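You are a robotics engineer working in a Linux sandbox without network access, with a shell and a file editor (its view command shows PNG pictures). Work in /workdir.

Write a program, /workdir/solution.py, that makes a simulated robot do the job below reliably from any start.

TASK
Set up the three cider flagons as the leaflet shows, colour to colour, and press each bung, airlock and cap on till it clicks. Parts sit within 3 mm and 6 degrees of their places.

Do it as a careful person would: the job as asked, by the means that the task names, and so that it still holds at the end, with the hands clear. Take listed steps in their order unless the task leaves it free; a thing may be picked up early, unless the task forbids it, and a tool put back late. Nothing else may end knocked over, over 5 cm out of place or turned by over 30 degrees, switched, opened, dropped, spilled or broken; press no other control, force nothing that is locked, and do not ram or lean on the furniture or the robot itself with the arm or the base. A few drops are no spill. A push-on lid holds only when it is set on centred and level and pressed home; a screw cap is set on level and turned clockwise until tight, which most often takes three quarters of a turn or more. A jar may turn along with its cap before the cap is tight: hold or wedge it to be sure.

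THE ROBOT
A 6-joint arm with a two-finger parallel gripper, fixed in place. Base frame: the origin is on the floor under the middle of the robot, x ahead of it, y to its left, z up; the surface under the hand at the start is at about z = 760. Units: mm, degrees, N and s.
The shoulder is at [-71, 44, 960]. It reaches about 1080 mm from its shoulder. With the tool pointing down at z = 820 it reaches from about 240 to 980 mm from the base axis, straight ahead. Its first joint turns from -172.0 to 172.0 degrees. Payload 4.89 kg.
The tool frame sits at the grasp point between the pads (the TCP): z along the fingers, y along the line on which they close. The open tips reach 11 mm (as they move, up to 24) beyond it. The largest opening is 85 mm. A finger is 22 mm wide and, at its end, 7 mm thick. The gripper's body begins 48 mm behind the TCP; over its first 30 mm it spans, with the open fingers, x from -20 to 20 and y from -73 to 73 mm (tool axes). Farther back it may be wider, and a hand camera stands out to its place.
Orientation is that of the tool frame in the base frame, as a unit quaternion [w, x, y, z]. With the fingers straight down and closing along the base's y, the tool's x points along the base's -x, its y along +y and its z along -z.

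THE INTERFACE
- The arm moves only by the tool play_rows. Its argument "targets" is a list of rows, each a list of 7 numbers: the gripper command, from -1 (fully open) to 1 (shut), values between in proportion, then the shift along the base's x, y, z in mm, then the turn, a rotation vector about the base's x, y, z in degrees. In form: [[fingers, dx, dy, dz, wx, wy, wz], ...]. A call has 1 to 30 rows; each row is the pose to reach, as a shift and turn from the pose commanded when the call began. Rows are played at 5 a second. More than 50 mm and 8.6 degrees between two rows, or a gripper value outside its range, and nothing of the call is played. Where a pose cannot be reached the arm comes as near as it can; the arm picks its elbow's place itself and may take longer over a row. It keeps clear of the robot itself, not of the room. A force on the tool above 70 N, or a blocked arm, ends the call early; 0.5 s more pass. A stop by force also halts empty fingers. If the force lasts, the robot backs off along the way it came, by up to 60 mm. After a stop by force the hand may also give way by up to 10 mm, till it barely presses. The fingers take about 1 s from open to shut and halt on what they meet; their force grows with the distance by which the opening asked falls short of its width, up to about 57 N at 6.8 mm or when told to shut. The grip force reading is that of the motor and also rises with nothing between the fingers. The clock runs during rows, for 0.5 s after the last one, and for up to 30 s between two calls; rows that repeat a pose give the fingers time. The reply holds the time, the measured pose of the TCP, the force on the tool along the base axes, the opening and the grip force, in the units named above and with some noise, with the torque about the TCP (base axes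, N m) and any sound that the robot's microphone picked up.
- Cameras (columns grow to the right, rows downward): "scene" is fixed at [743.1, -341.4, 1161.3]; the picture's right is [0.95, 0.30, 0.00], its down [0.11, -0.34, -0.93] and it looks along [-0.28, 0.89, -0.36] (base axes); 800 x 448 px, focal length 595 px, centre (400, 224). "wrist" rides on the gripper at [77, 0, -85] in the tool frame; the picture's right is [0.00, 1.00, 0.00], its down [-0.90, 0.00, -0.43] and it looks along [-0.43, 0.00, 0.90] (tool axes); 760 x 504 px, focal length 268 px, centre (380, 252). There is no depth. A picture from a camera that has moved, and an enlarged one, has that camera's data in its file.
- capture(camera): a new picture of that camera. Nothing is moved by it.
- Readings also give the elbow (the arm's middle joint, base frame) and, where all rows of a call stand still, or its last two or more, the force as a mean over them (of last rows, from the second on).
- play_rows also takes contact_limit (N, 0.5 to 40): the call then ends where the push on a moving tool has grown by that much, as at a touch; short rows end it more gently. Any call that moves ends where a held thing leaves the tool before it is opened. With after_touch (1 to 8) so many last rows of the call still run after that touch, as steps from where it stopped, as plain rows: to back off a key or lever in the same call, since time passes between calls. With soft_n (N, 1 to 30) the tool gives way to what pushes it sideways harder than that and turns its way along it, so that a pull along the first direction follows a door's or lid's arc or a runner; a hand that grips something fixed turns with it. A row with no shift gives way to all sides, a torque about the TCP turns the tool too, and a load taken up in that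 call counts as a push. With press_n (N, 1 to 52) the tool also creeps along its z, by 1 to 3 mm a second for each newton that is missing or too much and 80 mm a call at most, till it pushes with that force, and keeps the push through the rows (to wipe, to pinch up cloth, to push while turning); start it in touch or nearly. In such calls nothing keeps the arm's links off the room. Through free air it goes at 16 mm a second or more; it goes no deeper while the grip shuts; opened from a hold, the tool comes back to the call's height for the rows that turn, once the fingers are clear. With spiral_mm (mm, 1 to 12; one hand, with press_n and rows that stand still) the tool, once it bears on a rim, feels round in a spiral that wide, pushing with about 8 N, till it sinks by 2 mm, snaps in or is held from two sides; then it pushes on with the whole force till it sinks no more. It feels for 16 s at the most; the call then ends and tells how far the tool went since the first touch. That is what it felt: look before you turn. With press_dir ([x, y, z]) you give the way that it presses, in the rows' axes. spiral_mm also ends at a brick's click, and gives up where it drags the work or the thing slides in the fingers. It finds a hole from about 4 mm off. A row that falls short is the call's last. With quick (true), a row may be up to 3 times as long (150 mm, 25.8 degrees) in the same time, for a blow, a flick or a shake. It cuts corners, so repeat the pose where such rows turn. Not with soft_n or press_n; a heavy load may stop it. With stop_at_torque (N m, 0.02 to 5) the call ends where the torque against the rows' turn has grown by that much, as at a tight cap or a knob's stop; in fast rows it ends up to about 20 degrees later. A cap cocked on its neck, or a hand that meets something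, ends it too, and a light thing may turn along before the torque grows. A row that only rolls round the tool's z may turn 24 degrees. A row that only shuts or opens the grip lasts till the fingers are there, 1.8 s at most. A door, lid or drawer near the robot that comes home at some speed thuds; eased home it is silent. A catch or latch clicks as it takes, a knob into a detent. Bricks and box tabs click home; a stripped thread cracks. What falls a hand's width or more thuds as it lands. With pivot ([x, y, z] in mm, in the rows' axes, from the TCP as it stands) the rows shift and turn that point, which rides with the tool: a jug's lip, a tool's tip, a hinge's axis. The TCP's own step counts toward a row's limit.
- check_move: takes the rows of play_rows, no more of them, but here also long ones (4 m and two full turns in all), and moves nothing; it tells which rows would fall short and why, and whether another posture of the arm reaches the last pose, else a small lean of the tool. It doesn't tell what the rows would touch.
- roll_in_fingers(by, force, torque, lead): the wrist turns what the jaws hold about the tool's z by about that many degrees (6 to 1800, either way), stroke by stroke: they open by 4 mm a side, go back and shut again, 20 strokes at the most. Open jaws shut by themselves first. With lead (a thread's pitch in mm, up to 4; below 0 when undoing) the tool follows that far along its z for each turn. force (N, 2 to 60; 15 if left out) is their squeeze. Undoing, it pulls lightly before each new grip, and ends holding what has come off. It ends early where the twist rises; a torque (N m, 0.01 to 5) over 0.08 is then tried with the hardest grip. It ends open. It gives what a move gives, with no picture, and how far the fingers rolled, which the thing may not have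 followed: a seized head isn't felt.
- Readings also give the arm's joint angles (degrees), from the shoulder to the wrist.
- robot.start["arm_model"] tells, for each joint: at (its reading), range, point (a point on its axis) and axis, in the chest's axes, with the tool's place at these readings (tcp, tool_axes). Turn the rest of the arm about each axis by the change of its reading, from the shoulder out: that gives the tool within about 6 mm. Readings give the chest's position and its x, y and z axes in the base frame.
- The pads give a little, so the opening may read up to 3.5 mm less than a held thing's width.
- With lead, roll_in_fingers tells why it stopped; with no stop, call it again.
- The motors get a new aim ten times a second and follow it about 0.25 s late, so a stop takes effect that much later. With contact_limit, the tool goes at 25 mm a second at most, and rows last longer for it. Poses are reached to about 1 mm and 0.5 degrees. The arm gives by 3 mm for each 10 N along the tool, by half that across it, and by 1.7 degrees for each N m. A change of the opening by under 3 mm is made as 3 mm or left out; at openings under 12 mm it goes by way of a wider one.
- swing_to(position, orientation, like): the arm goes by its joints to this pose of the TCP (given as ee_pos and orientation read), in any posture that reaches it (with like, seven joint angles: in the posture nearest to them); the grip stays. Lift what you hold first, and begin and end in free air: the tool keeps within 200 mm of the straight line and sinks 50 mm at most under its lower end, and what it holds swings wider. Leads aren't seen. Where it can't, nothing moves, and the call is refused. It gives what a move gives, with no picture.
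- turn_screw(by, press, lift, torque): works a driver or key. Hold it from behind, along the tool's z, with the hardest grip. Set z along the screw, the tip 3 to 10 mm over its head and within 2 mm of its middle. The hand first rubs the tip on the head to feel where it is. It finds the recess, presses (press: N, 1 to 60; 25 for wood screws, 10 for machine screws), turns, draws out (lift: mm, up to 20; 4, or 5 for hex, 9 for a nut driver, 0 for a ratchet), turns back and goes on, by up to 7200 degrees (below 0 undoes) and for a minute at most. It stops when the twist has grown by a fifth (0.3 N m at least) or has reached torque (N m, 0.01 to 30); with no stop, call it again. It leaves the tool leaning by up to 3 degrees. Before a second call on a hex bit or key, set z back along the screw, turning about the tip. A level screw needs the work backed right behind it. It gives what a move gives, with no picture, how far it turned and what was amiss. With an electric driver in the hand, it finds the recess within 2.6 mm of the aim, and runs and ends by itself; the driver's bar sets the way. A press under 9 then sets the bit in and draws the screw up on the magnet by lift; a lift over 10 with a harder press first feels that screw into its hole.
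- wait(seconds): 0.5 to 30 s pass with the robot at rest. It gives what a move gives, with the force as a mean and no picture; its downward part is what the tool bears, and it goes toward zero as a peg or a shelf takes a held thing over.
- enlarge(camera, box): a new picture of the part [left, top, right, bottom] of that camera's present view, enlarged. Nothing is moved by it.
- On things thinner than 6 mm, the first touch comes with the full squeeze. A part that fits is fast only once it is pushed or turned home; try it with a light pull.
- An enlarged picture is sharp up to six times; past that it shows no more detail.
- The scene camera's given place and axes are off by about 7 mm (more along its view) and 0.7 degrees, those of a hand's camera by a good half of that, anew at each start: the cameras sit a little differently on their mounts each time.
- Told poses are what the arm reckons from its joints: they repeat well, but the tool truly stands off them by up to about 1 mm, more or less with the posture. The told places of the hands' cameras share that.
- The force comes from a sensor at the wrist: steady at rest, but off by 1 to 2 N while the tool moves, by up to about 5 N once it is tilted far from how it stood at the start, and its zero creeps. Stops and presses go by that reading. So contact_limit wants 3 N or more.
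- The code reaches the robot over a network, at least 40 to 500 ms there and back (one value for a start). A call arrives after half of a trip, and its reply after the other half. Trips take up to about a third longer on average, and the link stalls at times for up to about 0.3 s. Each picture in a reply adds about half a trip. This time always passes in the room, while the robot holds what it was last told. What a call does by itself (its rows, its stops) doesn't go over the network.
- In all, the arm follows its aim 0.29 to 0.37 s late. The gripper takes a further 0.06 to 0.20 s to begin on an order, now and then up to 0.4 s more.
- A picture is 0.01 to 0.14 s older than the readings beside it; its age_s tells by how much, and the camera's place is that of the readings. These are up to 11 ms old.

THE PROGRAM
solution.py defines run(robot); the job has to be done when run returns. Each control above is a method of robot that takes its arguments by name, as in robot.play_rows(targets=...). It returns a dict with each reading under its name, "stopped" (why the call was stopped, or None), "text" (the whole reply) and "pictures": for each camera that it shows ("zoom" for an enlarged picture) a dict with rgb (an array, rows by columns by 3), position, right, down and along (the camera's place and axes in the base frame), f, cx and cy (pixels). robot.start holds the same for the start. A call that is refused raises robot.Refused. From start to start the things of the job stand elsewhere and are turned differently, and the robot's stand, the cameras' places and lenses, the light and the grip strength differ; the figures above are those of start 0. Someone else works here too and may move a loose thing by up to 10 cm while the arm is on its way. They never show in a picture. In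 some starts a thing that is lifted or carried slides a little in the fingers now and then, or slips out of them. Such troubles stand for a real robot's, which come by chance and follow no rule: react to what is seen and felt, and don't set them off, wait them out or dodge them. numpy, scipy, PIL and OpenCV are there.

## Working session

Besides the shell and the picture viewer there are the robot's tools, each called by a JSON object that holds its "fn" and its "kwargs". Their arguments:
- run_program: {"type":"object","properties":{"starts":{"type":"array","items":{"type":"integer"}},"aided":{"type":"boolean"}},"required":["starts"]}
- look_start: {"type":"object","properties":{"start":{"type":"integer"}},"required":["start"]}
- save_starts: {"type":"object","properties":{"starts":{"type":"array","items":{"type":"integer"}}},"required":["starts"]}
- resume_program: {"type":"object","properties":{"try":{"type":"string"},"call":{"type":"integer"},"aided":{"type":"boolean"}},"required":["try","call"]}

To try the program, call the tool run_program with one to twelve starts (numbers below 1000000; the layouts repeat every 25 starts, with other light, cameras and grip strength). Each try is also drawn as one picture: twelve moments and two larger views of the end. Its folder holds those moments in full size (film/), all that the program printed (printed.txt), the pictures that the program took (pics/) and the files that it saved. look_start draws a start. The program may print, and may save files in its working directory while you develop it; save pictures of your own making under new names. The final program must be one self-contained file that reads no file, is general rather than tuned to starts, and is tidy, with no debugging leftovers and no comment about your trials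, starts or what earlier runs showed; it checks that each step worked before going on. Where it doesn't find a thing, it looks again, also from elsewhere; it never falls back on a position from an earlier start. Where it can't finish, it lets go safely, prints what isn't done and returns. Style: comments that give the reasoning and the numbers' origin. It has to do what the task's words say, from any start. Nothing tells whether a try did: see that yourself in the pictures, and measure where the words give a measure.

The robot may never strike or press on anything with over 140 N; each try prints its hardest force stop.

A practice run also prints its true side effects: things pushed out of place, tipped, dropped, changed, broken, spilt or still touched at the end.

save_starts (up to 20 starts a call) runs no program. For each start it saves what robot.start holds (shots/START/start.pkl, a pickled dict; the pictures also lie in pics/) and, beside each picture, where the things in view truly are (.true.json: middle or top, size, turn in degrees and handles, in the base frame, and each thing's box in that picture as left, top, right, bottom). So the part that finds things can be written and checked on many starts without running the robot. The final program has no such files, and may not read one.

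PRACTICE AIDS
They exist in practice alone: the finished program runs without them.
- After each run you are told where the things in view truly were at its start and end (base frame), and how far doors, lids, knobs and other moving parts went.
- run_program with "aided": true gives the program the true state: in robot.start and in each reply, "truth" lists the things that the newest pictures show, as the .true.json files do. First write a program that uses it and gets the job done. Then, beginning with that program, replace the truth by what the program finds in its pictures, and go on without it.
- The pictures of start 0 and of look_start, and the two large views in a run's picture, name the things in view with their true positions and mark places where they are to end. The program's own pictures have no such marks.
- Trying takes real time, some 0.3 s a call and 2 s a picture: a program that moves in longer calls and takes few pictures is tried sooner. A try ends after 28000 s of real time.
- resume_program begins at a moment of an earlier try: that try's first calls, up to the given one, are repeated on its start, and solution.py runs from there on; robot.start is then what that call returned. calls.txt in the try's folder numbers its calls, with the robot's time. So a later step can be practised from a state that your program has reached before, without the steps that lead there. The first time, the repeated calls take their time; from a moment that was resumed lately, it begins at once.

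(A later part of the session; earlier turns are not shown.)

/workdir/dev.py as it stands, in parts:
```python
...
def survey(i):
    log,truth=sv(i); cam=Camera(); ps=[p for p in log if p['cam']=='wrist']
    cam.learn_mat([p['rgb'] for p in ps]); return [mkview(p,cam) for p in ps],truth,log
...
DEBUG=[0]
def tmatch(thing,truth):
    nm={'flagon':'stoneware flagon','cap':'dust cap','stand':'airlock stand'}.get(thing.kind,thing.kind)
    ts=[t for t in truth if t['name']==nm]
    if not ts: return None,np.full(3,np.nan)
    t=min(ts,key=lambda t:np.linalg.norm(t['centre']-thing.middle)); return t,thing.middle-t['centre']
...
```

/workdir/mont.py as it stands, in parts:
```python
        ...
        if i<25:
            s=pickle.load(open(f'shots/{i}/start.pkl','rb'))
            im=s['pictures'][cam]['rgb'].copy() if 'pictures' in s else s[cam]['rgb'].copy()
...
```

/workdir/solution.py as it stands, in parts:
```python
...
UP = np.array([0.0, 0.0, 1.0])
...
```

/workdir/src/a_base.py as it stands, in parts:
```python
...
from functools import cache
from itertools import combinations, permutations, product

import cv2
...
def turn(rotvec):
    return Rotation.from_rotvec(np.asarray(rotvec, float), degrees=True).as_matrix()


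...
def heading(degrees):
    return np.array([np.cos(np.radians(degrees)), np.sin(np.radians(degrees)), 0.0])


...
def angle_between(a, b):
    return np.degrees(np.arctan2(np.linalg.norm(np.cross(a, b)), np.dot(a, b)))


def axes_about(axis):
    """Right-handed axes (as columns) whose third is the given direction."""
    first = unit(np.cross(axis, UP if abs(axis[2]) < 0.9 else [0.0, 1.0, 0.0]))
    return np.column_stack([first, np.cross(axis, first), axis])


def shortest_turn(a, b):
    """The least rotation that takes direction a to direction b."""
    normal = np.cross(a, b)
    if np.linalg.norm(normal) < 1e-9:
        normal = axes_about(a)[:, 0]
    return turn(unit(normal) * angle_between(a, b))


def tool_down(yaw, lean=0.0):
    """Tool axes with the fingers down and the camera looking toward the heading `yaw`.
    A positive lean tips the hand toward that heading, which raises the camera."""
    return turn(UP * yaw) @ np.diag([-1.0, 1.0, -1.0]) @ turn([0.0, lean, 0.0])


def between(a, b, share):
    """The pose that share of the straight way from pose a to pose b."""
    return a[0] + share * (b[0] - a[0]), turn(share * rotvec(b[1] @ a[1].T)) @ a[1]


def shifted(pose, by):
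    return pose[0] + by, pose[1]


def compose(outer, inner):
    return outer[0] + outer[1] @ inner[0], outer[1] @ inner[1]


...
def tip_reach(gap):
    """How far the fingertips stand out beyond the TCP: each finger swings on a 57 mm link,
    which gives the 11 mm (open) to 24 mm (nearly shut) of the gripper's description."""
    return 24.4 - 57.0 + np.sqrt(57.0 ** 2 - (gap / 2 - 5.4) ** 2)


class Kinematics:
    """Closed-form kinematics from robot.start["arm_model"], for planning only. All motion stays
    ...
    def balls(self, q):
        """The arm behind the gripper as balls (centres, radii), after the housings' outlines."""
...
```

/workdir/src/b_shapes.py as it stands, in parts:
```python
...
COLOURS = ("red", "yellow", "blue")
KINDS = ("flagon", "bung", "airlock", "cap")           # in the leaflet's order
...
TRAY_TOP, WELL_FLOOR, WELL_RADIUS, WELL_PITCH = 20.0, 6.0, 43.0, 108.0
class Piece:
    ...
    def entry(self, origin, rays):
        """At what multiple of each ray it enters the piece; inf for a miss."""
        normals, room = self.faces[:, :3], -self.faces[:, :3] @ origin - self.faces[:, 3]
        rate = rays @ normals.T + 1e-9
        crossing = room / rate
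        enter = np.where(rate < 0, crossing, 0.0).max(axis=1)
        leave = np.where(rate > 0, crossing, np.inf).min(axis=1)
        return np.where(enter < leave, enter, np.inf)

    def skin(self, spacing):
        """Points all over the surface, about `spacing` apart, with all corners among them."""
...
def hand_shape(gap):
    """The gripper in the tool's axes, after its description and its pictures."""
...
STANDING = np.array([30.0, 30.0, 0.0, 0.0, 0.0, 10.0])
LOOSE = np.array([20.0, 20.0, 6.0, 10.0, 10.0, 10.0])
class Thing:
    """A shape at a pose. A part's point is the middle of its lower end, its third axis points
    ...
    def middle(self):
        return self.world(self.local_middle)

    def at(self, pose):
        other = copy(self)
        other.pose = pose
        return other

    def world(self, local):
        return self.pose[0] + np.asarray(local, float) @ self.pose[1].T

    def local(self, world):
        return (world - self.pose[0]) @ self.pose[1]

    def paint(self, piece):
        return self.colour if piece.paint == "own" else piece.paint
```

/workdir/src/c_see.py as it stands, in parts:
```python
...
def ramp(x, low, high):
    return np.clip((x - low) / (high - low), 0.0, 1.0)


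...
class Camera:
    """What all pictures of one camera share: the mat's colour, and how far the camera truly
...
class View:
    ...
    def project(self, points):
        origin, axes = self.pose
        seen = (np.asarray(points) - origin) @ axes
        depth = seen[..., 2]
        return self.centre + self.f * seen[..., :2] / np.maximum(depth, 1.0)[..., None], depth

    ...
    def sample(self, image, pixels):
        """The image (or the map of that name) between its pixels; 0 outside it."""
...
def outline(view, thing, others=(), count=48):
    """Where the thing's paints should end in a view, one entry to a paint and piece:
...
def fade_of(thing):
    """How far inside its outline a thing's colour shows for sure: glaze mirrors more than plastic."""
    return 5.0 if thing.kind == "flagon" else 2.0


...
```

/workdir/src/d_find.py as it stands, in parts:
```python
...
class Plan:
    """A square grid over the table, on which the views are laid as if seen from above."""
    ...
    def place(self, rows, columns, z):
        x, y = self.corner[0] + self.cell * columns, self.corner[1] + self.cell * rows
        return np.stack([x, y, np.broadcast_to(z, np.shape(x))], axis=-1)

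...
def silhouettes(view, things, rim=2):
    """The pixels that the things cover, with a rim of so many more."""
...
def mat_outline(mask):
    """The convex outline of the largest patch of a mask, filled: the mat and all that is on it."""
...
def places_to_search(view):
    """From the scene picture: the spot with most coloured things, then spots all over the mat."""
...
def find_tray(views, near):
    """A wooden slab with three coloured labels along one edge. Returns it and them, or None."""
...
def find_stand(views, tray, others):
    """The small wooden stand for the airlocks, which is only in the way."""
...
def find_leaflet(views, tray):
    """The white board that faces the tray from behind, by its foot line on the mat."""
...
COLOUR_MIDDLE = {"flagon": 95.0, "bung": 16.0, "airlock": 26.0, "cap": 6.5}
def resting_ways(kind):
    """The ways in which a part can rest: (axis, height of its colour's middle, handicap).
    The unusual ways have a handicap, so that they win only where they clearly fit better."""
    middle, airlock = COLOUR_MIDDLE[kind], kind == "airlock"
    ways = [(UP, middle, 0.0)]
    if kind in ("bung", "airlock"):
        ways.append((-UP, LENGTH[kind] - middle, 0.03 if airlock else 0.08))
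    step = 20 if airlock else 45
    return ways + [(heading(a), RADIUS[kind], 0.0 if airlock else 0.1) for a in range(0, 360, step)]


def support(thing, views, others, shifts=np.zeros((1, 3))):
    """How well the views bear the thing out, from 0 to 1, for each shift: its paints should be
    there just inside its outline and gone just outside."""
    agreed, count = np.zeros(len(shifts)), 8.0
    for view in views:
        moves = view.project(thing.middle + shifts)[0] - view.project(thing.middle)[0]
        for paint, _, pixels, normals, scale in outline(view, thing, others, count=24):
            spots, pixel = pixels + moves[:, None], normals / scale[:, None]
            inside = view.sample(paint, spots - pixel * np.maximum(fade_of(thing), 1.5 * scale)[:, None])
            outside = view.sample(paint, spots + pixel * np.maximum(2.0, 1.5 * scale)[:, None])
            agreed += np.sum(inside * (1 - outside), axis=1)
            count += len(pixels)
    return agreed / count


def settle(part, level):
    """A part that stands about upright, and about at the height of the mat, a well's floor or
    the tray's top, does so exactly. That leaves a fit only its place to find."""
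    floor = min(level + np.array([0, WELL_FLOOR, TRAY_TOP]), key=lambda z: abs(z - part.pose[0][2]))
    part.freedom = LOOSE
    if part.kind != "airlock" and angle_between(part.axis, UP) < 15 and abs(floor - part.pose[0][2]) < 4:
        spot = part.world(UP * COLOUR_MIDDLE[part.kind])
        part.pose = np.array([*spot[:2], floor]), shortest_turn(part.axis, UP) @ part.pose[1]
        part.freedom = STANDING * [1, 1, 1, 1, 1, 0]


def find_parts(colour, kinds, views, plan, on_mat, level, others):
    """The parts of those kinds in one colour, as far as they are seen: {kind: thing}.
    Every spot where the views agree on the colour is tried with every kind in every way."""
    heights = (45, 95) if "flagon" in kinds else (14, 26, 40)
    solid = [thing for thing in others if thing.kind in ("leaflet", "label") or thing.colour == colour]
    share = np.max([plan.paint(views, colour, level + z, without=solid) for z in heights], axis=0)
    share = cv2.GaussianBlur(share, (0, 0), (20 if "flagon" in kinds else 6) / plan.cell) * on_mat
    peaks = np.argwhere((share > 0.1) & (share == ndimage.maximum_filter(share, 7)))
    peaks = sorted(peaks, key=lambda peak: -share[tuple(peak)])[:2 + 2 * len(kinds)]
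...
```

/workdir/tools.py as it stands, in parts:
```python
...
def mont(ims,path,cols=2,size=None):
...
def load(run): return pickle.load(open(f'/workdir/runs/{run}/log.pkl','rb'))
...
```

View /workdir/v/a.png

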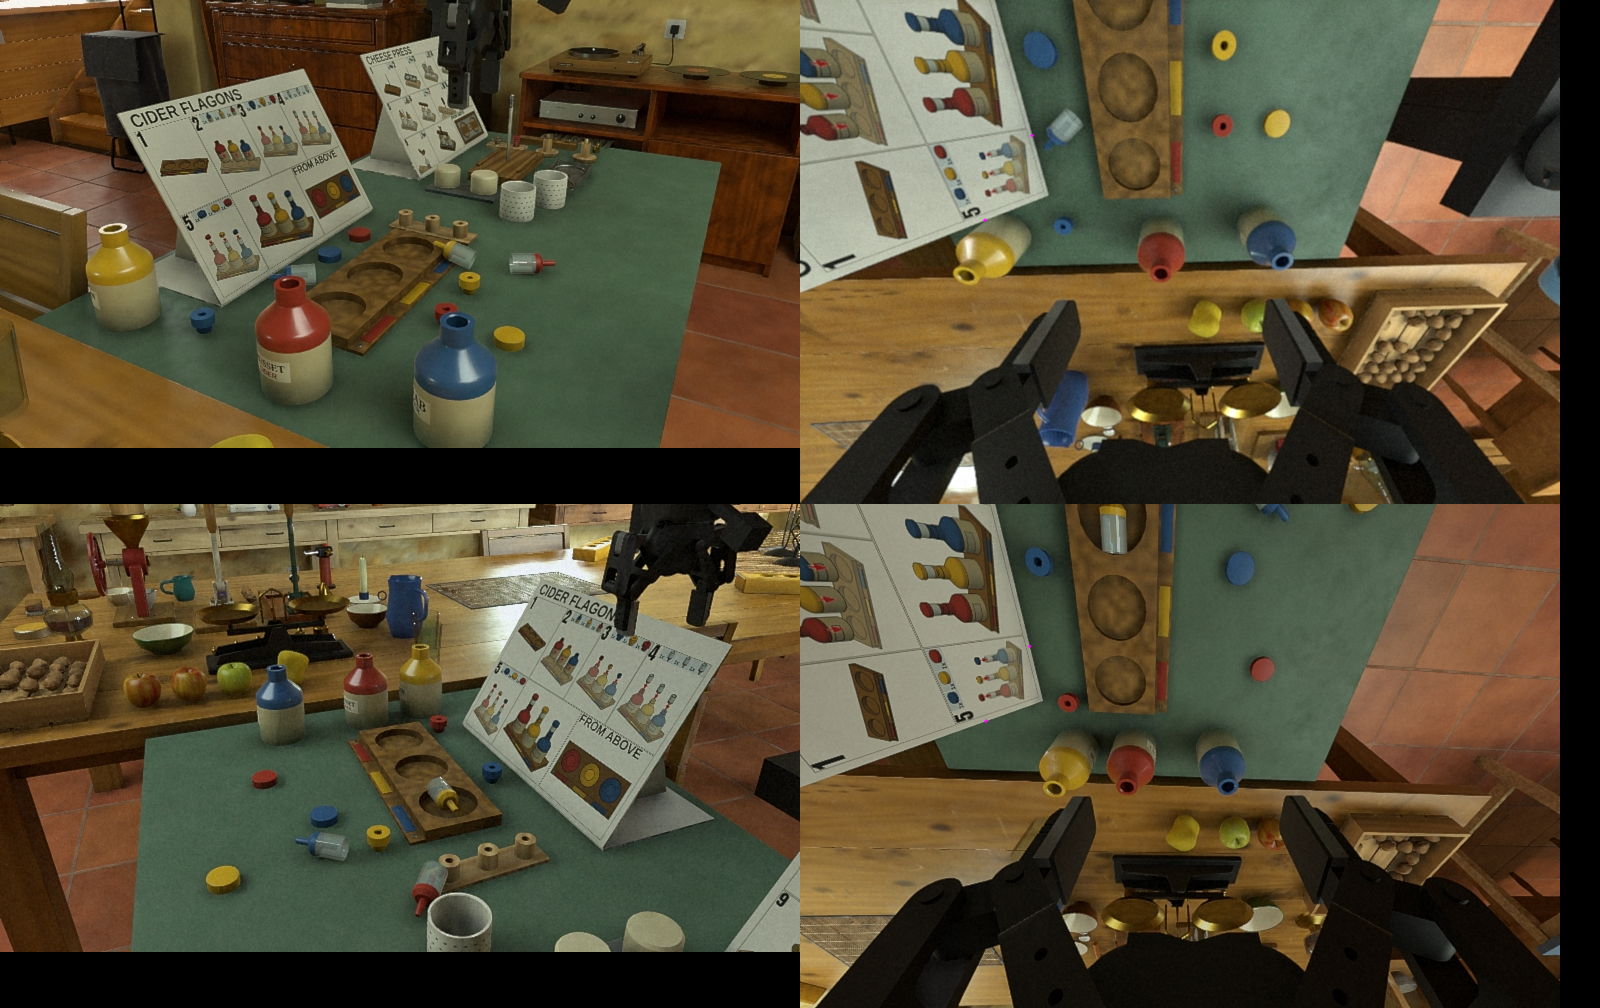

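```bash
cd /workdir; python - <<'E'
s=open('src/b_shapes.py').read()
s=s.replace('''        """At what multiple of each ray it enters the piece; inf for a miss."""
        normals, room = self.faces[:, :3], -self.faces[:, :3] @ origin - self.faces[:, 3]
        rate = rays @ normals.T + 1e-9
''','''        """At what multiple of each ray it enters the piece; inf for a miss."""
        room = -origin @ self.faces[:, :3].T - self.faces[:, 3]
        rate = rays @ self.faces[:, :3].T + 1e-9
''')
open('src/b_shapes.py','w').write(s)
s=open('src/d_find.py').read()
s=s.replace('''            spots, pixel = pixels + moves[:, None], normals / scale[:, None]
            inside = view.sample(paint, spots - pixel * np.maximum(fade_of(thing), 1.5 * scale)[:, None])
            outside = view.sample(paint, spots + pixel * np.maximum(2.0, 1.5 * scale)[:, None])
            agreed += np.sum(inside * (1 - outside), axis=1)
''','''            spots = pixels + moves[:, None]
            rim, inside, outside = (
                view.sample(paint, spots + side * normals * np.maximum(mm / scale, least)[:, None])
                for side, mm, least in ((-1, 1.0, 0.6), (-1, fade_of(thing), 1.5), (1, 2.0, 1.5)))
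            agreed += np.sum(np.maximum(rim, inside) * (1 - outside), axis=1)
''')
a=s.index('def find_parts')
s=s[:a]+'''def find_parts(colour, kinds, views, table, others):
    """The parts of those kinds in one colour, as far as they are seen: {kind: thing}.
    Every spot where the views agree on the colour is tried with every kind in every way."""
    large, plan, level = "flagon" in kinds, table.coarse, table.level
    ground = table.relief([thing for thing in others if thing.kind in ("tray", "stand")], clutter=False)
    known = [thing for thing in others if thing.kind == "leaflet" or thing.colour == colour]
    share = np.max([plan.paint(views, colour, level + z, without=known)
                    for z in ((45, 95) if large else (14, 26, 40))], axis=0)
    share = cv2.GaussianBlur(share, (0, 0), (20 if large else 6) / plan.cell) * table.on_mat
    peaks = np.argwhere((share > 0.1) & (share == ndimage.maximum_filter(share, 7)))
    peaks = sorted(peaks, key=lambda peak: -share[tuple(peak)])[:3 + 2 * len(kinds)]
    span = np.arange(-9, 10, 3) * (2 if large else 1)
    shifts = np.array([(x, y, z) for x in span for y in span for z in (0, 6, 13, 20)], float)

    def doubt(thing, shifts=np.zeros((1, 3))):
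        """A part can neither float nor lie inside the wood; 4 mm are allowed for error."""
        corners = thing.world(np.vstack([piece.points[::3] for piece in thing.pieces]))
        sunk = ground.depth(corners + shifts[:, None], 0).max(axis=1)
        return np.clip(0.02 * (np.where(sunk < 0, -sunk, sunk / 3) - 4), 0, 0.2)

    choices = {}
    for kind in kinds:
        tried = []
        for peak in peaks:
            guesses = []
            for axis, height, handicap in resting_ways(kind):
                point = plan.place(*peak, level + height) - COLOUR_MIDDLE[kind] * axis
                thing = Thing(kind, colour, (point, axes_about(axis)))
                scores = support(thing, views, others, shifts) - doubt(thing, shifts) - handicap
                guesses.append((scores.max(), handicap, shifted(thing.pose, shifts[scores.argmax()])))
            tried += sorted(guesses, key=lambda guess: -guess[0])[:2]
        choices[kind] = [(0.3, None)]                  # under this score a part counts as not seen
        for _, handicap, pose in sorted(tried, key=lambda guess: -guess[0])[:7]:
            thing = Thing(kind, colour, pose)
            thing.freedom = LOOSE * (1 if kind == "airlock" else np.array([1, 1, 1, 0.3, 0.3, 1]))
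            fit([thing], views, others, reaches=(6, 4, 3, 2))
            score = support(thing, views, others)[0] - doubt(thing)[0] - handicap
            choices[kind].append((score, settle(thing, level)))

    def worth(choice):
        spots = [thing.world(UP * COLOUR_MIDDLE[thing.kind]) for _, thing in choice if thing]
        apart = all(np.linalg.norm(a - b) > 20 for a, b in combinations(spots, 2))
        return sum(score for score, _ in choice) if apart else -np.inf

    best = max(product(*choices.values()), key=worth)
    if DEBUG: DEBUG.append([(t.kind,round(s,2),sorted([round(s2,2) for s2,t2 in choices[t.kind] if t2 and np.linalg.norm(t2.middle-t.middle)>15])[-1:]) for s,t in best if t])
    return {thing.kind: thing for _, thing in best if thing}
'''
s=s.replace('''        part.freedom = STANDING * [1, 1, 1, 1, 1, 0]
''','''        part.freedom = STANDING * [1, 1, 1, 1, 1, 0]
    return part
''')
s=s.replace('''    if kind in ("bung", "airlock"):
        ways.append''','''    if kind == "flagon":
        return ways
    if kind != "cap":                                  # a cap's outline is the same either way up
        ways.append''').replace('''(45, 95) if large''','''(95,) if large''')
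open('src/d_find.py','w').write(s)
E
cat > src/e_plan.py <<'E'


# ------------------------------------------------------------------------------------------
# Keeping clear. The room is a relief: the height of whatever is highest over each spot.
# The hand and the arm stay above it, so straight up is always a safe way out.
# ------------------------------------------------------------------------------------------

# Margins (mm) for the fingertips, the rest of the hand and the arm, from tight to roomy, and
# what each grade costs in the choice of a grasp.
GRADES = (((1, 5, 10), 8.0), ((2, 5, 18), 3.0), ((5, 10, 18), 0.8), ((10, 18, 28), 0.0))
MARGINS = (0, 1, 2, 5, 10, 18, 28)


class Relief:
    def __init__(self, plan, heights):
        self.plan, self.grown = plan, {0: heights}

    def depth(self, points, margin):
        """How deep each point lies under the relief, once that is widened by the margin."""
        for less, more in zip(MARGINS, MARGINS[1:MARGINS.index(margin) + 1]):
            if more not in self.grown:
                disc = np.hypot(*np.mgrid[less - more:more - less + 1, less - more:more - less + 1])
                self.grown[more] = cv2.dilate(self.grown[less], np.uint8(disc < more - less + 0.3))
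        cells = np.clip(self.plan.cells(points) + 0.5, 0, self.plan.count - 1).astype(int)
        return self.grown[margin][cells[..., 1], cells[..., 0]] - points[..., 2]


class Table:
    """The table's level, the mat on it, and the clutter: all that is not modelled as a thing."""

    def __init__(self, tray):
        self.tray = tray
        self.fine, self.coarse = Plan(tray.pose[0], 560, 1), Plan(tray.pose[0], 560, 4)
        self.on_mat = np.zeros((self.coarse.count,) * 2, bool)
        self.clutter = np.zeros((self.fine.count,) * 2, np.float32)
        self.stamps = {}

    @property
    def level(self):
        return self.tray.pose[0][2]

    def learn_mat(self, views):
        self.on_mat |= mat_outline(self.coarse.paint(views, "mat", self.level) > 0.5)

    def learn_clutter(self, views, things):
        """On the mat, clutter reaches up to where some view first sees past it. Beside the mat
        nothing is known, so the relief rises there to the height of fruit and tumblers."""
        plan = self.coarse
        empty = [view.map("clear") * ((view.map("mat") > 0.4) | silhouettes(view, things, 3))
                 for view in views]
        solid, height = self.on_mat.copy(), np.zeros(self.on_mat.shape, np.float32)
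        for z in range(2, 280, 12):
            points = plan.points(self.level + z)[solid]
            solid[solid] = np.max([view.sample(mask, view.project(points)[0])
                                   for view, mask in zip(views, empty)], axis=0) < 0.5
            # What is under 20 mm across is a shadow or an outline.
            solid = ndimage.binary_opening(solid, np.ones((5, 5)))
            height[solid] = z + 12
        outside = plan.cell * ndimage.distance_transform_edt(~self.on_mat)
        height = np.where(self.on_mat, height, np.minimum(25 + 0.8 * outside, 150)).astype(np.float32)
        cells = np.rint(plan.cells(self.fine.points(0.0))).astype(int)
        self.clutter = height[cells[..., 1], cells[..., 0]]

    def _stamp(self, thing):
        """The window of the fine grid that a thing covers, and its top's height in there."""
        key = thing.kind, thing.pose[0].tobytes(), thing.pose[1].tobytes()
        if key not in self.stamps:
            corners = self.fine.cells(thing.world(np.vstack([piece.points for piece in thing.pieces])))
            low, high = (np.clip(end, 0, self.fine.count - 1).astype(int)
                         for end in (corners.min(axis=0), corners.max(axis=0) + 2))
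            window = np.s_[low[1]:high[1], low[0]:high[0]]
            above = thing.local(self.fine.place(*np.mgrid[window], 2000.0))
            down = -UP[None] @ thing.pose[1]
            top = 2000.0 - np.min([piece.entry(above.reshape(-1, 3), down) for piece in thing.pieces],
                                  axis=0).reshape(above.shape[:2])
            if thing.kind == "tray":
                across = np.min([np.hypot(above[..., 0] - x, above[..., 1])
                                 for x in WELL_PITCH * np.arange(-1, 2)], axis=0)
                top[across < WELL_RADIUS] = self.level + WELL_FLOOR
            self.stamps[key] = window, top
        return self.stamps[key]

    def relief(self, things, clutter=True):
        heights = np.float32(self.level + self.clutter * clutter)
        for thing in things:
            window, top = self._stamp(thing)
            heights[window] = np.maximum(heights[window], top)
        return Relief(self.fine, heights)


@cache
def hand_skin(gap):
    """Points on the fingertips, and more thinly on the rest of the hand."""
    pieces = hand_shape(gap)
    tips = [pieces[i] for i in (0, 1, 4, 5)]
    return (np.vstack([piece.skin(5.0) for piece in tips]),
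            np.vstack([piece.skin(16.0) for piece in pieces if piece not in tips]))


# The lower half of a ball, as directions from its middle.
UNDERSIDE = np.array([-UP] + [heading(a) * np.cos(dip) - UP * np.sin(dip)
                              for a in range(0, 360, 45) for dip in (0.1, 0.8)])


def arm_skin(kinematics, joints):
    centres, radii = kinematics.balls(joints)
    # The four balls at the shoulder stay within the robot's own stand.
    return (centres[4:, None] + radii[4:, None, None] * UNDERSIDE).reshape(-1, 3)


def placed(pose, points):
    return pose[0] + points @ pose[1].T


def backed_off(pose, distance):
    return shifted(pose, -distance * pose[1][:, 2])


def tightness(kinematics, relief, stops, worst=np.inf):
    """What it costs to put the hand at these (pose, gap) stops: inf if it touches or can't reach,
    or if the cost would be above `worst`."""
    tips = np.vstack([placed(pose, hand_skin(gap)[0]) for pose, gap in stops])
    # Downward the fingertips need just 2 mm, for they have to reach round flat things.
    grades = [(margins, cost) for margins, cost in GRADES
              if cost <= worst and relief.depth(tips, margins[0]).max() < -min(margins[0], 2) + 0.2]
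    if not grades:
        return np.inf
    joints = [kinematics.joints(pose) for pose, _ in (stops[0], stops[-1])]
    if any(q is None for q in joints):
        return np.inf
    hand = np.vstack([placed(pose, hand_skin(gap)[1]) for pose, gap in stops])
    arm = np.vstack([arm_skin(kinematics, q) for q in joints])
    # The last 15 degrees before a joint's limit leave little room for corrections.
    spare = np.minimum(joints - kinematics.limits[:, 0], kinematics.limits[:, 1] - joints).min()
    for margins, cost in reversed(grades):
        if all(relief.depth(points, margin).max() < -margin
               for points, margin in zip((hand, arm), margins[1:])):
            return cost + 3.0 * ramp(spare, 15.0, 0.0)
    return np.inf


def route(kinematics, relief, start, goal, gap, load=None):
    """Poses from start to goal: straight up as far as needed, across with all joints turning
    evenly, and straight down. `load` is the skin of what is carried, in the tool's axes."""
    first, last = kinematics.joints(start, slack=10), kinematics.joints(goal, slack=2)
    if first is None or last is None:
        return None
    count = int(max(np.abs(last - first).max() / 5, np.linalg.norm(goal[0] - start[0]) / 25)) + 1
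    joints = np.linspace(first, last, count + 1)
    poses = [start] + [kinematics.pose(q) for q in joints[1:-1]] + [goal]
    tips, hand = hand_skin(gap)
    skins = [(tips, 18), (hand, 28)] + ([] if load is None else [(load, 10)])
    for _ in range(3):                                 # lifting moves the arm's links, so check again
        heights = []
        for pose, q in zip(poses, joints):
            lack = [relief.depth(placed(pose, points), margin).max() + 18 for points, margin in skins]
            heights.append(pose[0][2] + max(*lack, relief.depth(arm_skin(kinematics, q), 28).max() + 18, 0))
        heights = ndimage.maximum_filter1d(heights, 3)
        # One rise and one descent, without bobbing in between.
        heights = np.minimum(np.maximum.accumulate(heights), np.maximum.accumulate(heights[::-1])[::-1])
        poses = [(np.array([*point[:2], z]), axes) for (point, axes), z in zip(poses, heights)]
        joints = [kinematics.joints(pose, slack=8) for pose in poses]
        if any(q is None for q in joints):
            return None
    return poses + [goal]


# ------------------------------------------------------------------------------------------
# Grasps
# ------------------------------------------------------------------------------------------

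# Each part's cylinder for the pads: from, to (mm along it), its width, and spots to aim at.
GRIPPED = {"flagon": (115, 135, 34, (125,)), "bung": (13, 26, 31, (20,)),
           "airlock": (27, 70, 32, (42, 54)), "cap": (0, 13, 40, (7,))}
SPARES = ((9, 0.0), (5, 0.7), (3, 2.0))     # room between each open pad and the part, and its cost
BACK_OFF = 40.0                             # the straight approach, longer than any part is gripped


class Grasp:
    """The tool's pose in a part's axes. Turned about the part's axis it is just as good."""

    def __init__(self, pose, width, cost):
        self.pose, self.width, self.cost = pose, width, cost

    def tool(self, part_pose, spin):
        return compose(compose(part_pose, (np.zeros(3), turn(UP * spin))), self.pose)


@cache
def grasps(kind):
    """Grasps across the part's axis at every slant, the better the more of it the pads cover."""
    low, high, width, spots = GRIPPED[kind]
    along, tip, found = np.outer(np.arange(low + 0.5, high), UP), tip_reach(width), []
    for slant in (0,) if kind == "flagon" else range(-165, 181, 15):
        axes = tool_down(0, slant)
        for spot, depth, aside in product(spots, (3.5, 5, 8, 12), (-6, 0, 6)):
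            point = UP * spot + axes @ [aside, 0, depth - tip]
            x, _, z = ((along - point) @ axes).T
            # The pad is 22 mm wide; its outer 2 mm and its last millimetre don't count.
            covered = np.sum((np.abs(x) < 9) & (z < tip - 1) & (z > tip - 35))
            corners = point + np.array([(11, 0, tip), (-11, 0, tip)]) @ axes.T
            if covered >= 9 and (kind != "flagon" or corners[:, 2].min() > low + 1):
                cost = 0.4 * max(0, min(18, high - low) - covered) + 0.15 * abs(aside)
                # With the camera on the side of its lower end, that end can be seen going in.
                found.append(Grasp((point, axes), width, cost + 0.1 * (12 - depth) + 1.5 * (slant > 20)))
    return found


class Planner:
    def __init__(self, kinematics):
        self.kinematics = kinematics

    def options(self, grasp, part_pose, relief, extra, spins=range(0, 360, 15), limit=np.inf):
        """The ways to take or leave a part at a pose with this grasp, whose cost is under the
        limit or not much above the best's: {spin: (cost, tool pose, opening)}."""
        tools = [(spin, grasp.tool(part_pose, spin)) for spin in spins]
        leans = [angle_between(tool[1][:, 2], -UP) for _, tool in tools]
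        found = {}
        for lean, (spin, tool) in sorted(zip(leans, tools), key=lambda entry: entry[0]):
            # A leaning hand needs more room. Pads that don't close level push a part about.
            base = 2 * (lean / 45) ** 2 + 6 * abs(tool[1][2, 1]) + extra(tool)
            if lean > 110 or base > limit:
                continue
            for spare, price in SPARES:
                opening = min(grasp.width + 2 * spare, 85)
                stops = [(tool, grasp.width)] + [(backed_off(tool, way), opening)
                                                 for way in (0, 7, 15, 25, BACK_OFF)]
                best = min(limit, found.get(spin, (np.inf,))[0])
                cost = base + price + tightness(self.kinematics, relief, stops, best - base - price)
                if cost < best and self.kinematics.joints(shifted(tool, 90 * UP)) is not None:
                    found[spin] = cost, tool, opening
        return found

    def transfer(self, part, here, goal, there, turn_matters=False, extras=(lambda tool: 0.0,) * 2,
                 limit=40.0):
        """The best grasp that suits both the part's pose, in the relief `here`, and the goal, in
        the relief `there`: (cost, tool pose to take it, opening, tool pose to leave it, opening)."""
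        def least(grasp):
            """The cost that the two leans alone come to."""
            slant = angle_between(grasp.pose[1][:, 2], -UP)
            leans = [abs(slant - angle_between(pose[1][:, 2], UP)) for pose in (part.pose, goal)]
            return grasp.cost + sum(2 * (lean / 45) ** 2 for lean in leans) if leans[0] < 80 else np.inf

        best = None
        for grasp in sorted(grasps(part.kind), key=least):
            if least(grasp) >= limit:
                break
            takes = self.options(grasp, part.pose, here, extras[0], limit=limit - grasp.cost)
            if not takes:
                continue
            left = limit - grasp.cost - min(cost for cost, _, _ in takes.values())
            leaves = self.options(grasp, goal, there, extras[1], limit=left)
            for spin, other in product(takes, leaves):
                cost = grasp.cost + takes[spin][0] + leaves[other][0]
                if cost < limit and (spin == other or not turn_matters):
                    best, limit = (cost, *takes[spin][1:], *leaves[other][1:]), cost
        return best
E
cat > t.py <<'E'
from dev import *
import multiprocessing as mp
cv2.setNumThreads(1)
def job(i):
    vs,truth,log=survey(i); t0=time.time()
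    sc=Camera(); sc.learn_mat([log[0]['rgb']]); pl=places_to_search(View(log[0],sc))
    tr=find_tray(vs[:1],pl[0])
    fit(tr,vs,reaches=(15,12,8,5,3,2,2),calibrate=True)
    lf=find_leaflet(vs,tr[0]); st=find_stand(vs,tr[0],[lf] if lf else [])
    fit([lf,st],vs,tr,reaches=(15,10,6,4,3))
    T=Table(tr[0]); T.learn_mat(vs)
    others=tr+[lf,st]; parts=[]; del DEBUG[1:]
    for kinds in (KINDS[:1],KINDS[1:]):
        for c in COLOURS: parts+=find_parts(c,kinds,vs,T,others+parts).values()
    q=fit(others+parts,vs,reaches=(4,3,2),calibrate=True); lv=tr[0].pose[0][2]
    err=[np.linalg.norm(tmatch(p,truth)[1]-[0,0,lv-740]) for p in parts]
    sc=[x for d in DEBUG[1:] for x in d]
    print(i,len(parts),'err %.1f'%max(err),parts[int(np.argmax(err))],'low',sorted(sc,key=lambda x:x[1])[0],[round(angle_between(p.axis,UP)) for p in parts if p.kind=='airlock'],sum(p.freedom is LOOSE for p in parts),'%.0fs'%(time.time()-t0),flush=True)
    return vs[0].camera.mount,[(t.kind,t.colour,t.pose) for t in others+parts]
np.set_printoptions(legacy='1.25')
with mp.Pool(2) as P: R=P.map(job,range(25),1)
pickle.dump(R,open('found.pkl','wb'))
E
OMP_NUM_THREADS=1 python t.py | sort -n
```

```text
0 12 err 2.1 yellow airlock low ('airlock', 0.38, [0.4]) [91, 0, 90] 3 17s
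1 12 err 1.7 red cap low ('flagon', 0.69, [0.07]) [91, 90, 91] 3 18s
2 12 err 2.2 red airlock low ('flagon', 0.62, [0.15]) [90, 90, 81] 3 17s
3 12 err 1.7 blue bung low ('flagon', 0.62, [0.11]) [90, 90, 92] 3 17s
4 12 err 2.4 red cap low ('flagon', 0.6, [0.07]) [90, 90, 90] 3 17s
5 12 err 2.6 blue airlock low ('airlock', 0.65, [0.34]) [92, 91, 91] 3 20s
6 12 err 2.2 blue flagon low ('flagon', 0.58, [0.06]) [89, 94, 90] 3 17s
7 12 err 1.8 red cap low ('flagon', 0.54, [0.09]) [91, 103, 91] 3 17s
8 11 err 6.0 yellow bung low ('flagon', 0.52, [0.07]) [89, 88, 90] 3 16s
9 12 err 1.9 blue cap low ('flagon', 0.62, [0.09]) [96, 94, 91] 3 17s
10 12 err 1.3 yellow flagon low ('flagon', 0.64, [0.08]) [90, 90, 89] 3 17s
11 11 err 2.3 blue airlock low ('flagon', 0.67, [0.08]) [91, 91] 2 17s
12 12 err 1.8 blue airlock low ('flagon', 0.66, [0.08]) [91, 91, 90] 3 16s
13 12 err 1.8 red airlock low ('airlock', 0.41, [0.45]) [2, 91, 91] 3 17s
14 12 err 2.4 blue airlock low ('flagon', 0.7, [0.08]) [89, 90, 91] 3 17s
15 12 err 2.6 blue bung low ('flagon', 0.77, [0.08]) [90, 92, 90] 3 17s
16 12 err 1.8 red cap low ('airlock', 0.71, [0.38]) [82, 91, 90] 3 17s
17 12 err 2.8 red airlock low ('flagon', 0.65, [0.08]) [78, 92, 90] 3 17s
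18 12 err 1.6 yellow bung low ('flagon', 0.67, [0.06]) [91, 88, 91] 3 18s
19 12 err 2.7 blue bung low ('flagon', 0.55, [0.07]) [89, 90, 91] 3 18s
20 12 err 3.0 blue airlock low ('flagon', 0.64, [0.14]) [97, 102, 91] 3 17s
21 12 err 1.1 blue airlock low ('airlock', 0.48, [0.47]) [92, 92, 92] 3 16s
22 12 err 2.8 blue airlock low ('flagon', 0.61, [0.08]) [91, 91, 92] 3 16s
23 11 err 2.9 yellow flagon low ('flagon', 0.64, [0.07]) [87, 91] 2 19s
24 12 err 1.1 yellow bung low ('flagon', 0.69, [0.1]) [89, 93, 90] 3 16s
```

```bash
cd /workdir; python - <<'E'
s=open('src/d_find.py').read()
a=s.index('def settle'); b=s.index('def find_parts')
s=s[:a]+'''def settle(part, ground):
    """A part that stands about upright and about on the ground does so exactly. That leaves a
    fit only its place to find. Airlocks rest in too many ways for this."""
    spot = part.world(UP * COLOUR_MIDDLE[part.kind]) * [1, 1, 0]
    spot[2] = ground.depth(spot, 0)
    part.freedom = LOOSE
    if part.kind != "airlock" and angle_between(part.axis, UP) < 15 and abs(spot[2] - part.pose[0][2]) < 9:
        part.pose = spot, shortest_turn(part.axis, UP) @ part.pose[1]
        part.freedom = STANDING * [1, 1, 1, 1, 1, 0]
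    return part


'''+s[b:]
s=s.replace("settle(thing, level)","settle(thing, ground)")
open('src/d_find.py','w').write(s)
E
cat > t4.py <<'E'
from dev import *
import multiprocessing as mp
cv2.setNumThreads(1)
SEAT={'flagon':6,'bung':128,'airlock':132,'cap':191}
def job(i):
    vs,truth,ts=found(i); t0=time.time()
    K=Kinematics(pickle.load(open(f'shots/{i}/start.pkl','rb'))); PL=Planner(K)
    T=Table(ts[0]); T.learn_mat(vs); T.learn_clutter(vs,ts); t1=time.time()
    fixed=[t for t in ts if t.kind in('tray','stand','leaflet')]; parts=[t for t in ts if t.kind in KINDS]
    goal=lambda p:(ts[0].world([108*(COLOURS.index(p.colour)-1),0,SEAT[p.kind]]),ts[0].pose[1])
    out=[]
    for p in parts:
        k=KINDS.index(p.kind)
        seated=[q.at(goal(q)) for q in parts if KINDS.index(q.kind)<=k and q is not p]
        loose=[q for q in parts if KINDS.index(q.kind)>=k and q is not p]
        if p.kind=='flagon': seated=[]
        R=T.relief(fixed+seated+loose)
        r=PL.transfer(p,R,goal(p),R)
        if r is None or r[0]>9:
            R0=T.relief(fixed+[q for q in parts if q is not p]); best=99
            for g in grasps(p.kind):
                if abs(angle_between(g.pose[1][:,2],-UP)-angle_between(p.axis,UP))<50:
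                    o=PL.options(g,p.pose,R0,lambda t:0,limit=best-g.cost)
                    if o: best=g.cost+min(c for c,_,_ in o.values())
            out.append('%s%s@%d,%d:%s/now %.0f'%(p.colour[0],p.kind[:3],*ts[0].local(p.middle)[:2],'-' if r is None else '%.0f'%r[0],best))
    print(i,out,'%.1f %.0fs'%(t1-t0,time.time()-t1),flush=True)
    if i in(1,16):
        h=T.relief(fixed+parts).grown[0]-T.level; return cv2.applyColorMap(np.uint8(np.sqrt(np.clip(h,0,280)/280)*255),cv2.COLORMAP_TURBO)[::-1,:,::-1]
print({k:len(grasps(k)) for k in KINDS},[len(x) for x in hand_skin(50)])
with mp.Pool(2) as P: R=P.map(job,range(25),1)
mont([r for r in R if r is not None],'v/a.png',2,.7)
E
OMP_NUM_THREADS=1 timeout 560 python t4.py | sort -n
```

```text
0 ['bair@-54,77:-/now 99'] 0.5 17s
{'flagon': 9, 'bung': 277, 'airlock': 560, 'cap': 277} [292, 486]
1 ['yfla@-236,157:-/now 99', 'yair@118,4:-/now 2', 'bair@181,15:-/now 99'] 0.5 25s
2 ['yfla@-231,167:-/now 99', 'bfla@-146,-254:-/now 1', 'rair@-83,9:-/now 2', 'yair@-19,118:-/now 5'] 0.5 27s
3 ['yfla@-241,157:-/now 99', 'bair@73,-130:11/now 5'] 0.4 11s
4 ['yfla@-235,125:-/now 99', 'bcap@110,109:13/now 2'] 0.4 12s
5 ['yfla@-139,100:-/now 99', 'rair@86,-125:-/now 5', 'bair@315,107:-/now 2'] 0.5 21s
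6 ['yfla@-236,223:-/now 99', 'yair@-17,-14:-/now 4', 'bair@162,99:13/now 3'] 0.5 19s
7 ['yfla@-240,255:-/now 99', 'bair@-59,111:15/now 1'] 0.5 14s
8 ['rfla@-218,3:-/now 99', 'yair@53,110:-/now 2', 'bair@320,96:-/now 7'] 0.4 23s
9 ['yfla@-249,152:-/now 99', 'rbun@70,93:-/now 1', 'rair@-10,77:-/now 7', 'yair@110,26:-/now 4', 'bair@250,-132:11/now 0'] 0.4 26s
10 ['yfla@-233,114:-/now 99', 'rcap@113,105:-/now 4', 'yair@310,20:21/now 1', 'bair@102,2:-/now 1'] 0.5 24s
11 ['yfla@-269,69:-/now 99', 'rair@159,103:9/now 2'] 0.4 10s
12 ['yfla@-230,95:-/now 99', 'yair@-111,84:-/now 99', 'bair@324,15:-/now 2'] 0.4 25s
13 ['yfla@-240,55:-/now 99', 'rair@142,8:-/now 0', 'ycap@305,68:16/now 12', 'bair@65,108:-/now 4'] 0.5 24s
14 ['rair@286,59:12/now 3', 'rcap@-168,-235:-/now 12', 'yair@46,-107:19/now 99', 'ycap@154,105:14/now 4'] 0.5 35s
15 ['yfla@-256,158:-/now 99', 'rair@9,5:-/now 3', 'yair@6,-166:12/now 3'] 0.4 19s
16 ['bfla@-235,-184:-/now 99', 'rcap@-75,-242:-/now 11', 'yair@102,-1:-/now 3'] 0.5 27s
17 ['bfla@-249,-220:-/now 99', 'rair@-9,122:15/now 2', 'rcap@11,-299:-/now 12', 'yair@3,7:-/now 4', 'ycap@-124,-212:14/now 4'] 0.5 30s
18 ['yfla@-274,99:-/now 99', 'rair@322,-7:11/now 4', 'rcap@28,119:13/now 2', 'yair@127,100:23/now 1'] 0.5 21s
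19 ['yfla@-243,161:-/now 99', 'rair@5,91:-/now 10', 'yair@343,42:10/now 2', 'bair@88,98:-/now 2'] 0.4 26s
20 ['yfla@-252,123:-/now 99', 'rair@-75,78:-/now 2', 'rcap@106,100:-/now 12'] 0.5 19s
21 ['yfla@-247,168:-/now 99', 'yair@197,138:20/now 2', 'bair@359,-8:9/now 2'] 0.5 17s
22 ['yfla@-256,106:-/now 99', 'yair@323,25:19/now 2'] 0.5 16s
23 ['yfla@-266,105:-/now 99', 'rair@-88,106:12/now 3', 'bair@-6,-13:-/now 2'] 0.5 16s
24 ['yfla@-242,113:-/now 99', 'rair@-77,88:-/now 99', 'yair@15,-16:-/now 3'] 0.5 24s
```

View /workdir/v/a.png

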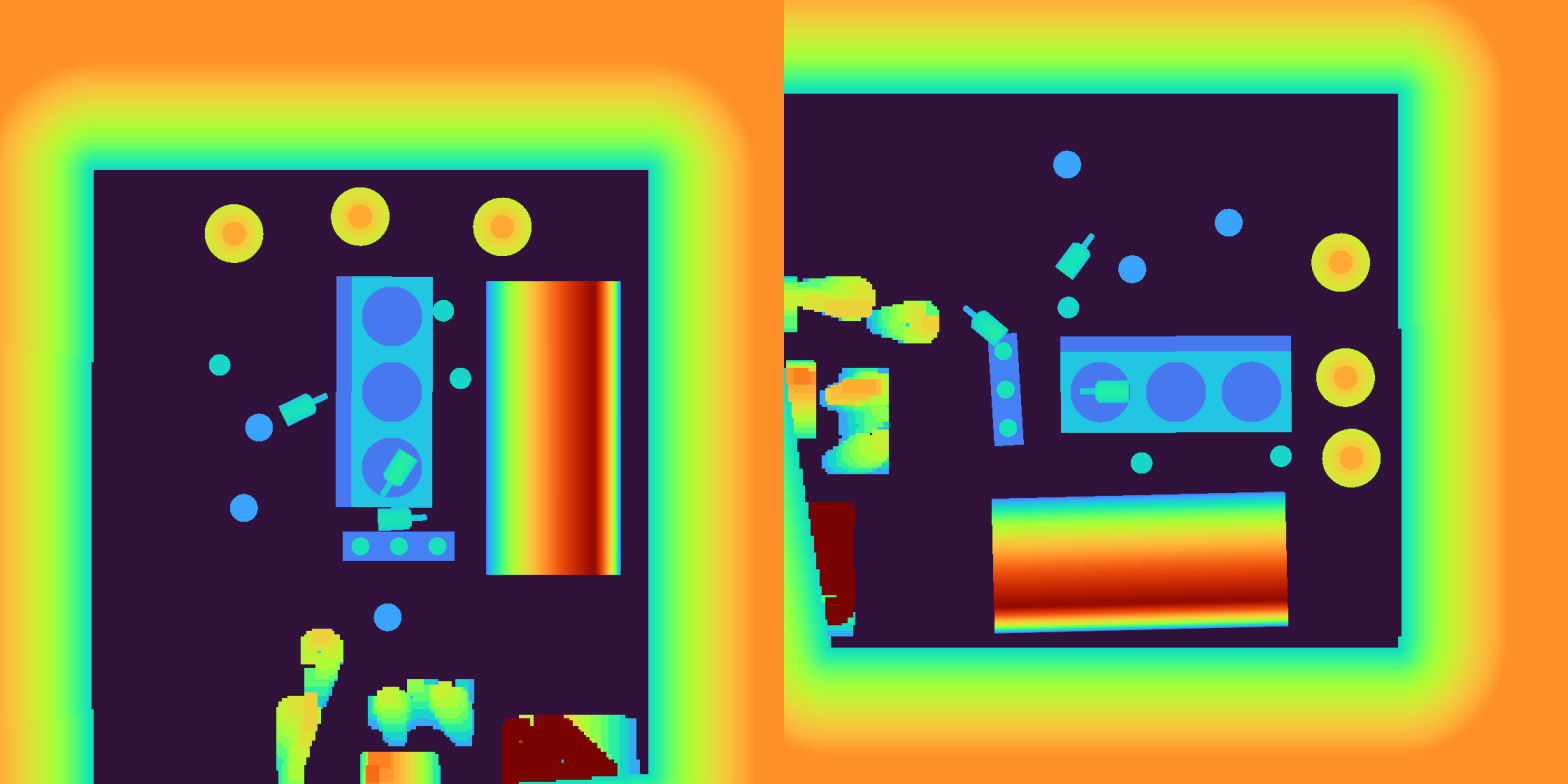

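```bash
cd /workdir; python - <<'E'
s=open('src/e_plan.py').read()
s=s.replace('''GRIPPED = {"flagon": (115, 135, 34, (125,)), "bung": (13, 26, 31, (20,)),
           "airlock": (27, 70, 32, (42, 54)), "cap": (0, 13, 40, (7,))}''','''GRIPPED = {"flagon": (115, 135, 34, (125, 128)), "bung": (13, 26, 31, (20, 23)),
           "airlock": (27, 70, 32, (42, 54)), "cap": (0, 13, 40, (7.5, 10))}''')
s=s.replace("for slant in (0,) if kind == \"flagon\" else range(-165, 181, 15):","for slant in range(-60, 61, 15) if kind == \"flagon\" else range(-165, 181, 15):")
s=s.replace("if covered >= 9 and (kind != \"flagon\" or corners[:, 2].min() > low + 1):","if covered >= 8 and (kind != \"flagon\" or corners[:, 2].min() > low):")
s=s.replace('''1.5 * (slant > 20)))
    return found
''','''1.0 * (slant > 20)))
    if kind == "airlock":
        # Where both its sides are walled in, an airlock is taken end to end. The pads go 13 mm
        # past its axis, so that one of them bears on the cup's rim below as well as above.
        for side in (-1, 1):
            axes = turn([90 * side, 0, 0]) @ tool_down(0)
            found.append(Grasp((UP * 35 + axes @ [0, 0, 13 - tip_reach(70)], axes), 70, 6.0))
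    return found
''')
s=s.replace('''    tips = np.vstack([placed(pose, hand_skin(gap)[0]) for pose, gap in stops])
    # Downward the fingertips need just 2 mm, for they have to reach round flat things.
    grades = [(margins, cost) for margins, cost in GRADES
              if cost <= worst and relief.depth(tips, margins[0]).max() < -min(margins[0], 2) + 0.2]
    if not grades:
        return np.inf
    joints = [kinematics.joints(pose) for pose, _ in (stops[0], stops[-1])]
    if any(q is None for q in joints):
        return np.inf
''','''    tips = np.vstack([placed(pose, hand_skin(gap)[0]) for pose, gap in stops])
    # Downward the fingertips need just 2 mm, for they have to reach round flat things.
    grades = list(takewhile(lambda grade: relief.depth(tips, grade[0][0]).max() < 0.2 - min(grade[0][0], 2),
                            [grade for grade in GRADES if grade[1] <= worst]))
    joints = [kinematics.joints(pose) for pose, _ in (stops[0], stops[-1]) if grades]
    if not grades or any(q is None for q in joints):
        return np.inf
''')
s=s.replace('''def route(kinematics, relief, start, goal, gap, load=None):
    """Poses from start to goal: straight up as far as needed, across with all joints turning
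    evenly, and straight down. `load` is the skin of what is carried, in the tool's axes."""''','''def route(kinematics, relief, start, goal, gap, load=None):
    """Poses from start to goal: straight up as far as needed, across with all joints turning
    evenly, and straight down. `load` is the thing carried, with its pose in the tool's axes."""''')
s=s.replace('''    skins = [(tips, 18), (hand, 28)] + ([] if load is None else [(load, 10)])
''','''    skins = [(tips, 18), (hand, 28)]
    if load:
        skins.append((load.world(np.vstack([piece.points for piece in load.pieces])), 10))
    if load and load.kind == "flagon":                 # it is full: keep it upright all the way
        poses[1:-1] = [(point, shortest_turn(axes @ load.axis, UP) @ axes) for point, axes in poses[1:-1]]
''')
a=s.index('class Planner')
s=s[:a]+'''def lean_cost(degrees):
    """A leaning hand needs more room and sees less."""
    return 2.0 * (degrees / 45.0) ** 2


def holds(kinematics, grasp, part_pose, relief, limit, liking=None):
    """The ways to take or leave a part at a pose with this grasp that cost less than the limit:
    {spin about the part's axis: (cost, tool pose, opening)}."""
    found = {}
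    for spin, tool in zip(SPINS, (compose(part_pose, pose) for pose in grasp.poses)):
        lean = np.degrees(np.arccos(np.clip(-tool[1][2, 2], -1, 1)))
        base = lean_cost(lean) + 6.0 * abs(tool[1][2, 1])     # pads that don't close level push it about
        if lean > 110 or base > limit or relief.depth(placed(tool, hand_skin(grasp.width)[0]), 1).max() > 0:
            continue
        if kinematics.joints(shifted(tool, 70 * UP)) is None:
            continue
        base += liking(tool) if liking else 0.0
        for spare, price in SPARES:
            opening, best = min(grasp.width + 2 * spare, 85), found.get(spin, (limit,))[0]
            if base + price < best:
                stops = [(tool, grasp.width)] + [(backed_off(tool, way), opening)
                                                 for way in (0, 7, 15, 25, BACK_OFF)]
                cost = base + price + tightness(kinematics, relief, stops, best - base - price)
                if cost < best:
                    found[spin] = cost, tool, opening
    return found


class Transfer(NamedTuple):
    cost: float
    take: tuple                  # the tool's pose and opening at the part
    take_opening: int
    leave: tuple                 # and at the goal
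    leave_opening: int


def plan_transfer(kinematics, part, goal, relief, limit=30.0, likings=(None, None)):
    """The cheapest grasp that suits both the part's pose and the goal, or None."""
    labelled = part.kind == "flagon"
    poses = [pose if labelled else (pose[0], axes_about(pose[1][:, 2])) for pose in (part.pose, goal)]
    tilts = [angle_between(pose[1][:, 2], UP) for pose in poses]

    def least(grasp):
        """The cost that the two leans alone come to."""
        leans = [abs(grasp.slant - tilt) for tilt in tilts]
        return grasp.cost + sum(map(lean_cost, leans)) if leans[0] < 80 else np.inf

    best = None
    for grasp in sorted(grasps(part.kind), key=least):
        if least(grasp) >= limit:
            break
        takes = holds(kinematics, grasp, poses[0], relief,
                      limit - grasp.cost - lean_cost(abs(grasp.slant - tilts[1])), likings[0])
        if not takes:
            continue
        left = limit - grasp.cost - min(cost for cost, _, _ in takes.values())
        leaves = holds(kinematics, grasp, poses[1], relief, left, likings[1])
        for spin, other in product(takes, leaves):
            # A flagon set down with its label astray has to be turned afterwards.
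            cost = grasp.cost + takes[spin][0] + leaves[other][0] + 8.0 * (labelled and spin != other)
            if cost < limit:
                best, limit = Transfer(cost, *takes[spin][1:], *leaves[other][1:]), cost
    return best
'''
a=s.index('class Grasp'); b=s.index('@cache\ndef grasps')
s=s[:a]+'''class Grasp:
    """The tool's pose in a part's axes. Turned about the part's axis it is just as good."""

    def __init__(self, pose, width, cost):
        self.width, self.cost, self.slant = width, cost, angle_between(pose[1][:, 2], -UP)
        self.poses = [(spin @ pose[0], spin @ pose[1]) for spin in SPINS.values()]


'''+s[b:]
s=s.replace("longer than any part is gripped\n","longer than any part is gripped\nSPINS = {spin: turn(UP * spin) for spin in range(0, 360, 15)}\n")
open('src/e_plan.py','w').write(s)
s=open('src/a_base.py').read()
s=s.replace("permutations, product\n","permutations, product, takewhile\nfrom typing import NamedTuple\n")
open('src/a_base.py','w').write(s)
s=open('t4.py').read()
s=s.replace("; PL=Planner(K)","").replace("PL.transfer(p,R,goal(p),R)","plan_transfer(K,p,goal(p),R)").replace("r[0]>9","r[0]>(13 if p.kind=='flagon' else 10)")
s=s.replace("angle_between(g.pose[1][:,2],-UP)","g.slant").replace("PL.options(g,p.pose,R0,lambda t:0,limit=best-g.cost)","holds(K,g,(p.pose[0],axes_about(p.axis)),R0,best-g.cost)")
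open('t4.py','w').write(s)
E
OMP_NUM_THREADS=1 timeout 560 python t4.py | sort -n
```

```text
0 ['bair@-54,77:-/now 14'] 0.5 6s
{'flagon': 119, 'bung': 492, 'airlock': 578, 'cap': 492} [292, 486]
1 ['yair@118,4:-/now 3', 'bair@181,15:-/now 9'] 0.5 6s
2 ['yfla@-231,167:15/now 5', 'rair@-83,9:-/now 3', 'yair@-19,118:-/now 99'] 0.5 11s
3 [] 0.5 8s
4 ['bcap@110,109:13/now 2'] 0.5 7s
5 ['rair@86,-125:-/now 3', 'bair@315,107:-/now 1'] 0.5 6s
6 ['yair@-17,-14:-/now 3', 'bair@162,99:14/now 2'] 0.5 8s
7 ['bair@-59,111:14/now 1'] 0.4 9s
8 ['yair@53,110:-/now 1', 'bair@320,96:-/now 8'] 0.5 7s
9 ['rbun@70,93:10/now 1', 'rair@-10,77:-/now 8', 'yair@110,26:-/now 3'] 0.5 9s
10 ['rcap@113,105:-/now 4', 'yair@310,20:21/now 0', 'bair@102,2:-/now 1'] 0.4 10s
11 [] 0.5 7s
12 ['yair@-111,84:-/now 12', 'bair@324,15:-/now 1'] 0.5 7s
13 ['rair@142,8:-/now 0', 'bair@65,108:-/now 5'] 0.5 8s
14 ['rair@286,59:11/now 2', 'rcap@-168,-235:14/now 5', 'yair@46,-107:18/now 99', 'ycap@154,105:11/now 5'] 0.5 20s
15 ['rair@9,5:-/now 3'] 0.5 9s
16 ['rcap@-75,-242:-/now 4', 'yair@102,-1:-/now 2'] 0.4 20s
17 ['rair@-9,122:14/now 1', 'rcap@11,-299:-/now 12', 'yair@3,7:-/now 3', 'ycap@-124,-212:14/now 4'] 0.4 16s
18 ['rair@322,-7:11/now 2', 'rcap@28,119:13/now 2', 'yair@127,100:-/now 0'] 0.4 10s
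19 ['rair@5,91:-/now 10', 'bair@88,98:15/now 2'] 0.4 8s
20 ['rair@-75,78:-/now 2', 'rcap@106,100:-/now 5'] 0.4 8s
21 ['yair@197,138:22/now 2'] 0.4 9s
22 ['yair@323,25:19/now 2'] 0.5 7s
23 ['bair@-6,-13:-/now 2'] 0.5 5s
24 ['rair@-77,88:-/now 99', 'yair@15,-16:-/now 3'] 0.4 7s
```

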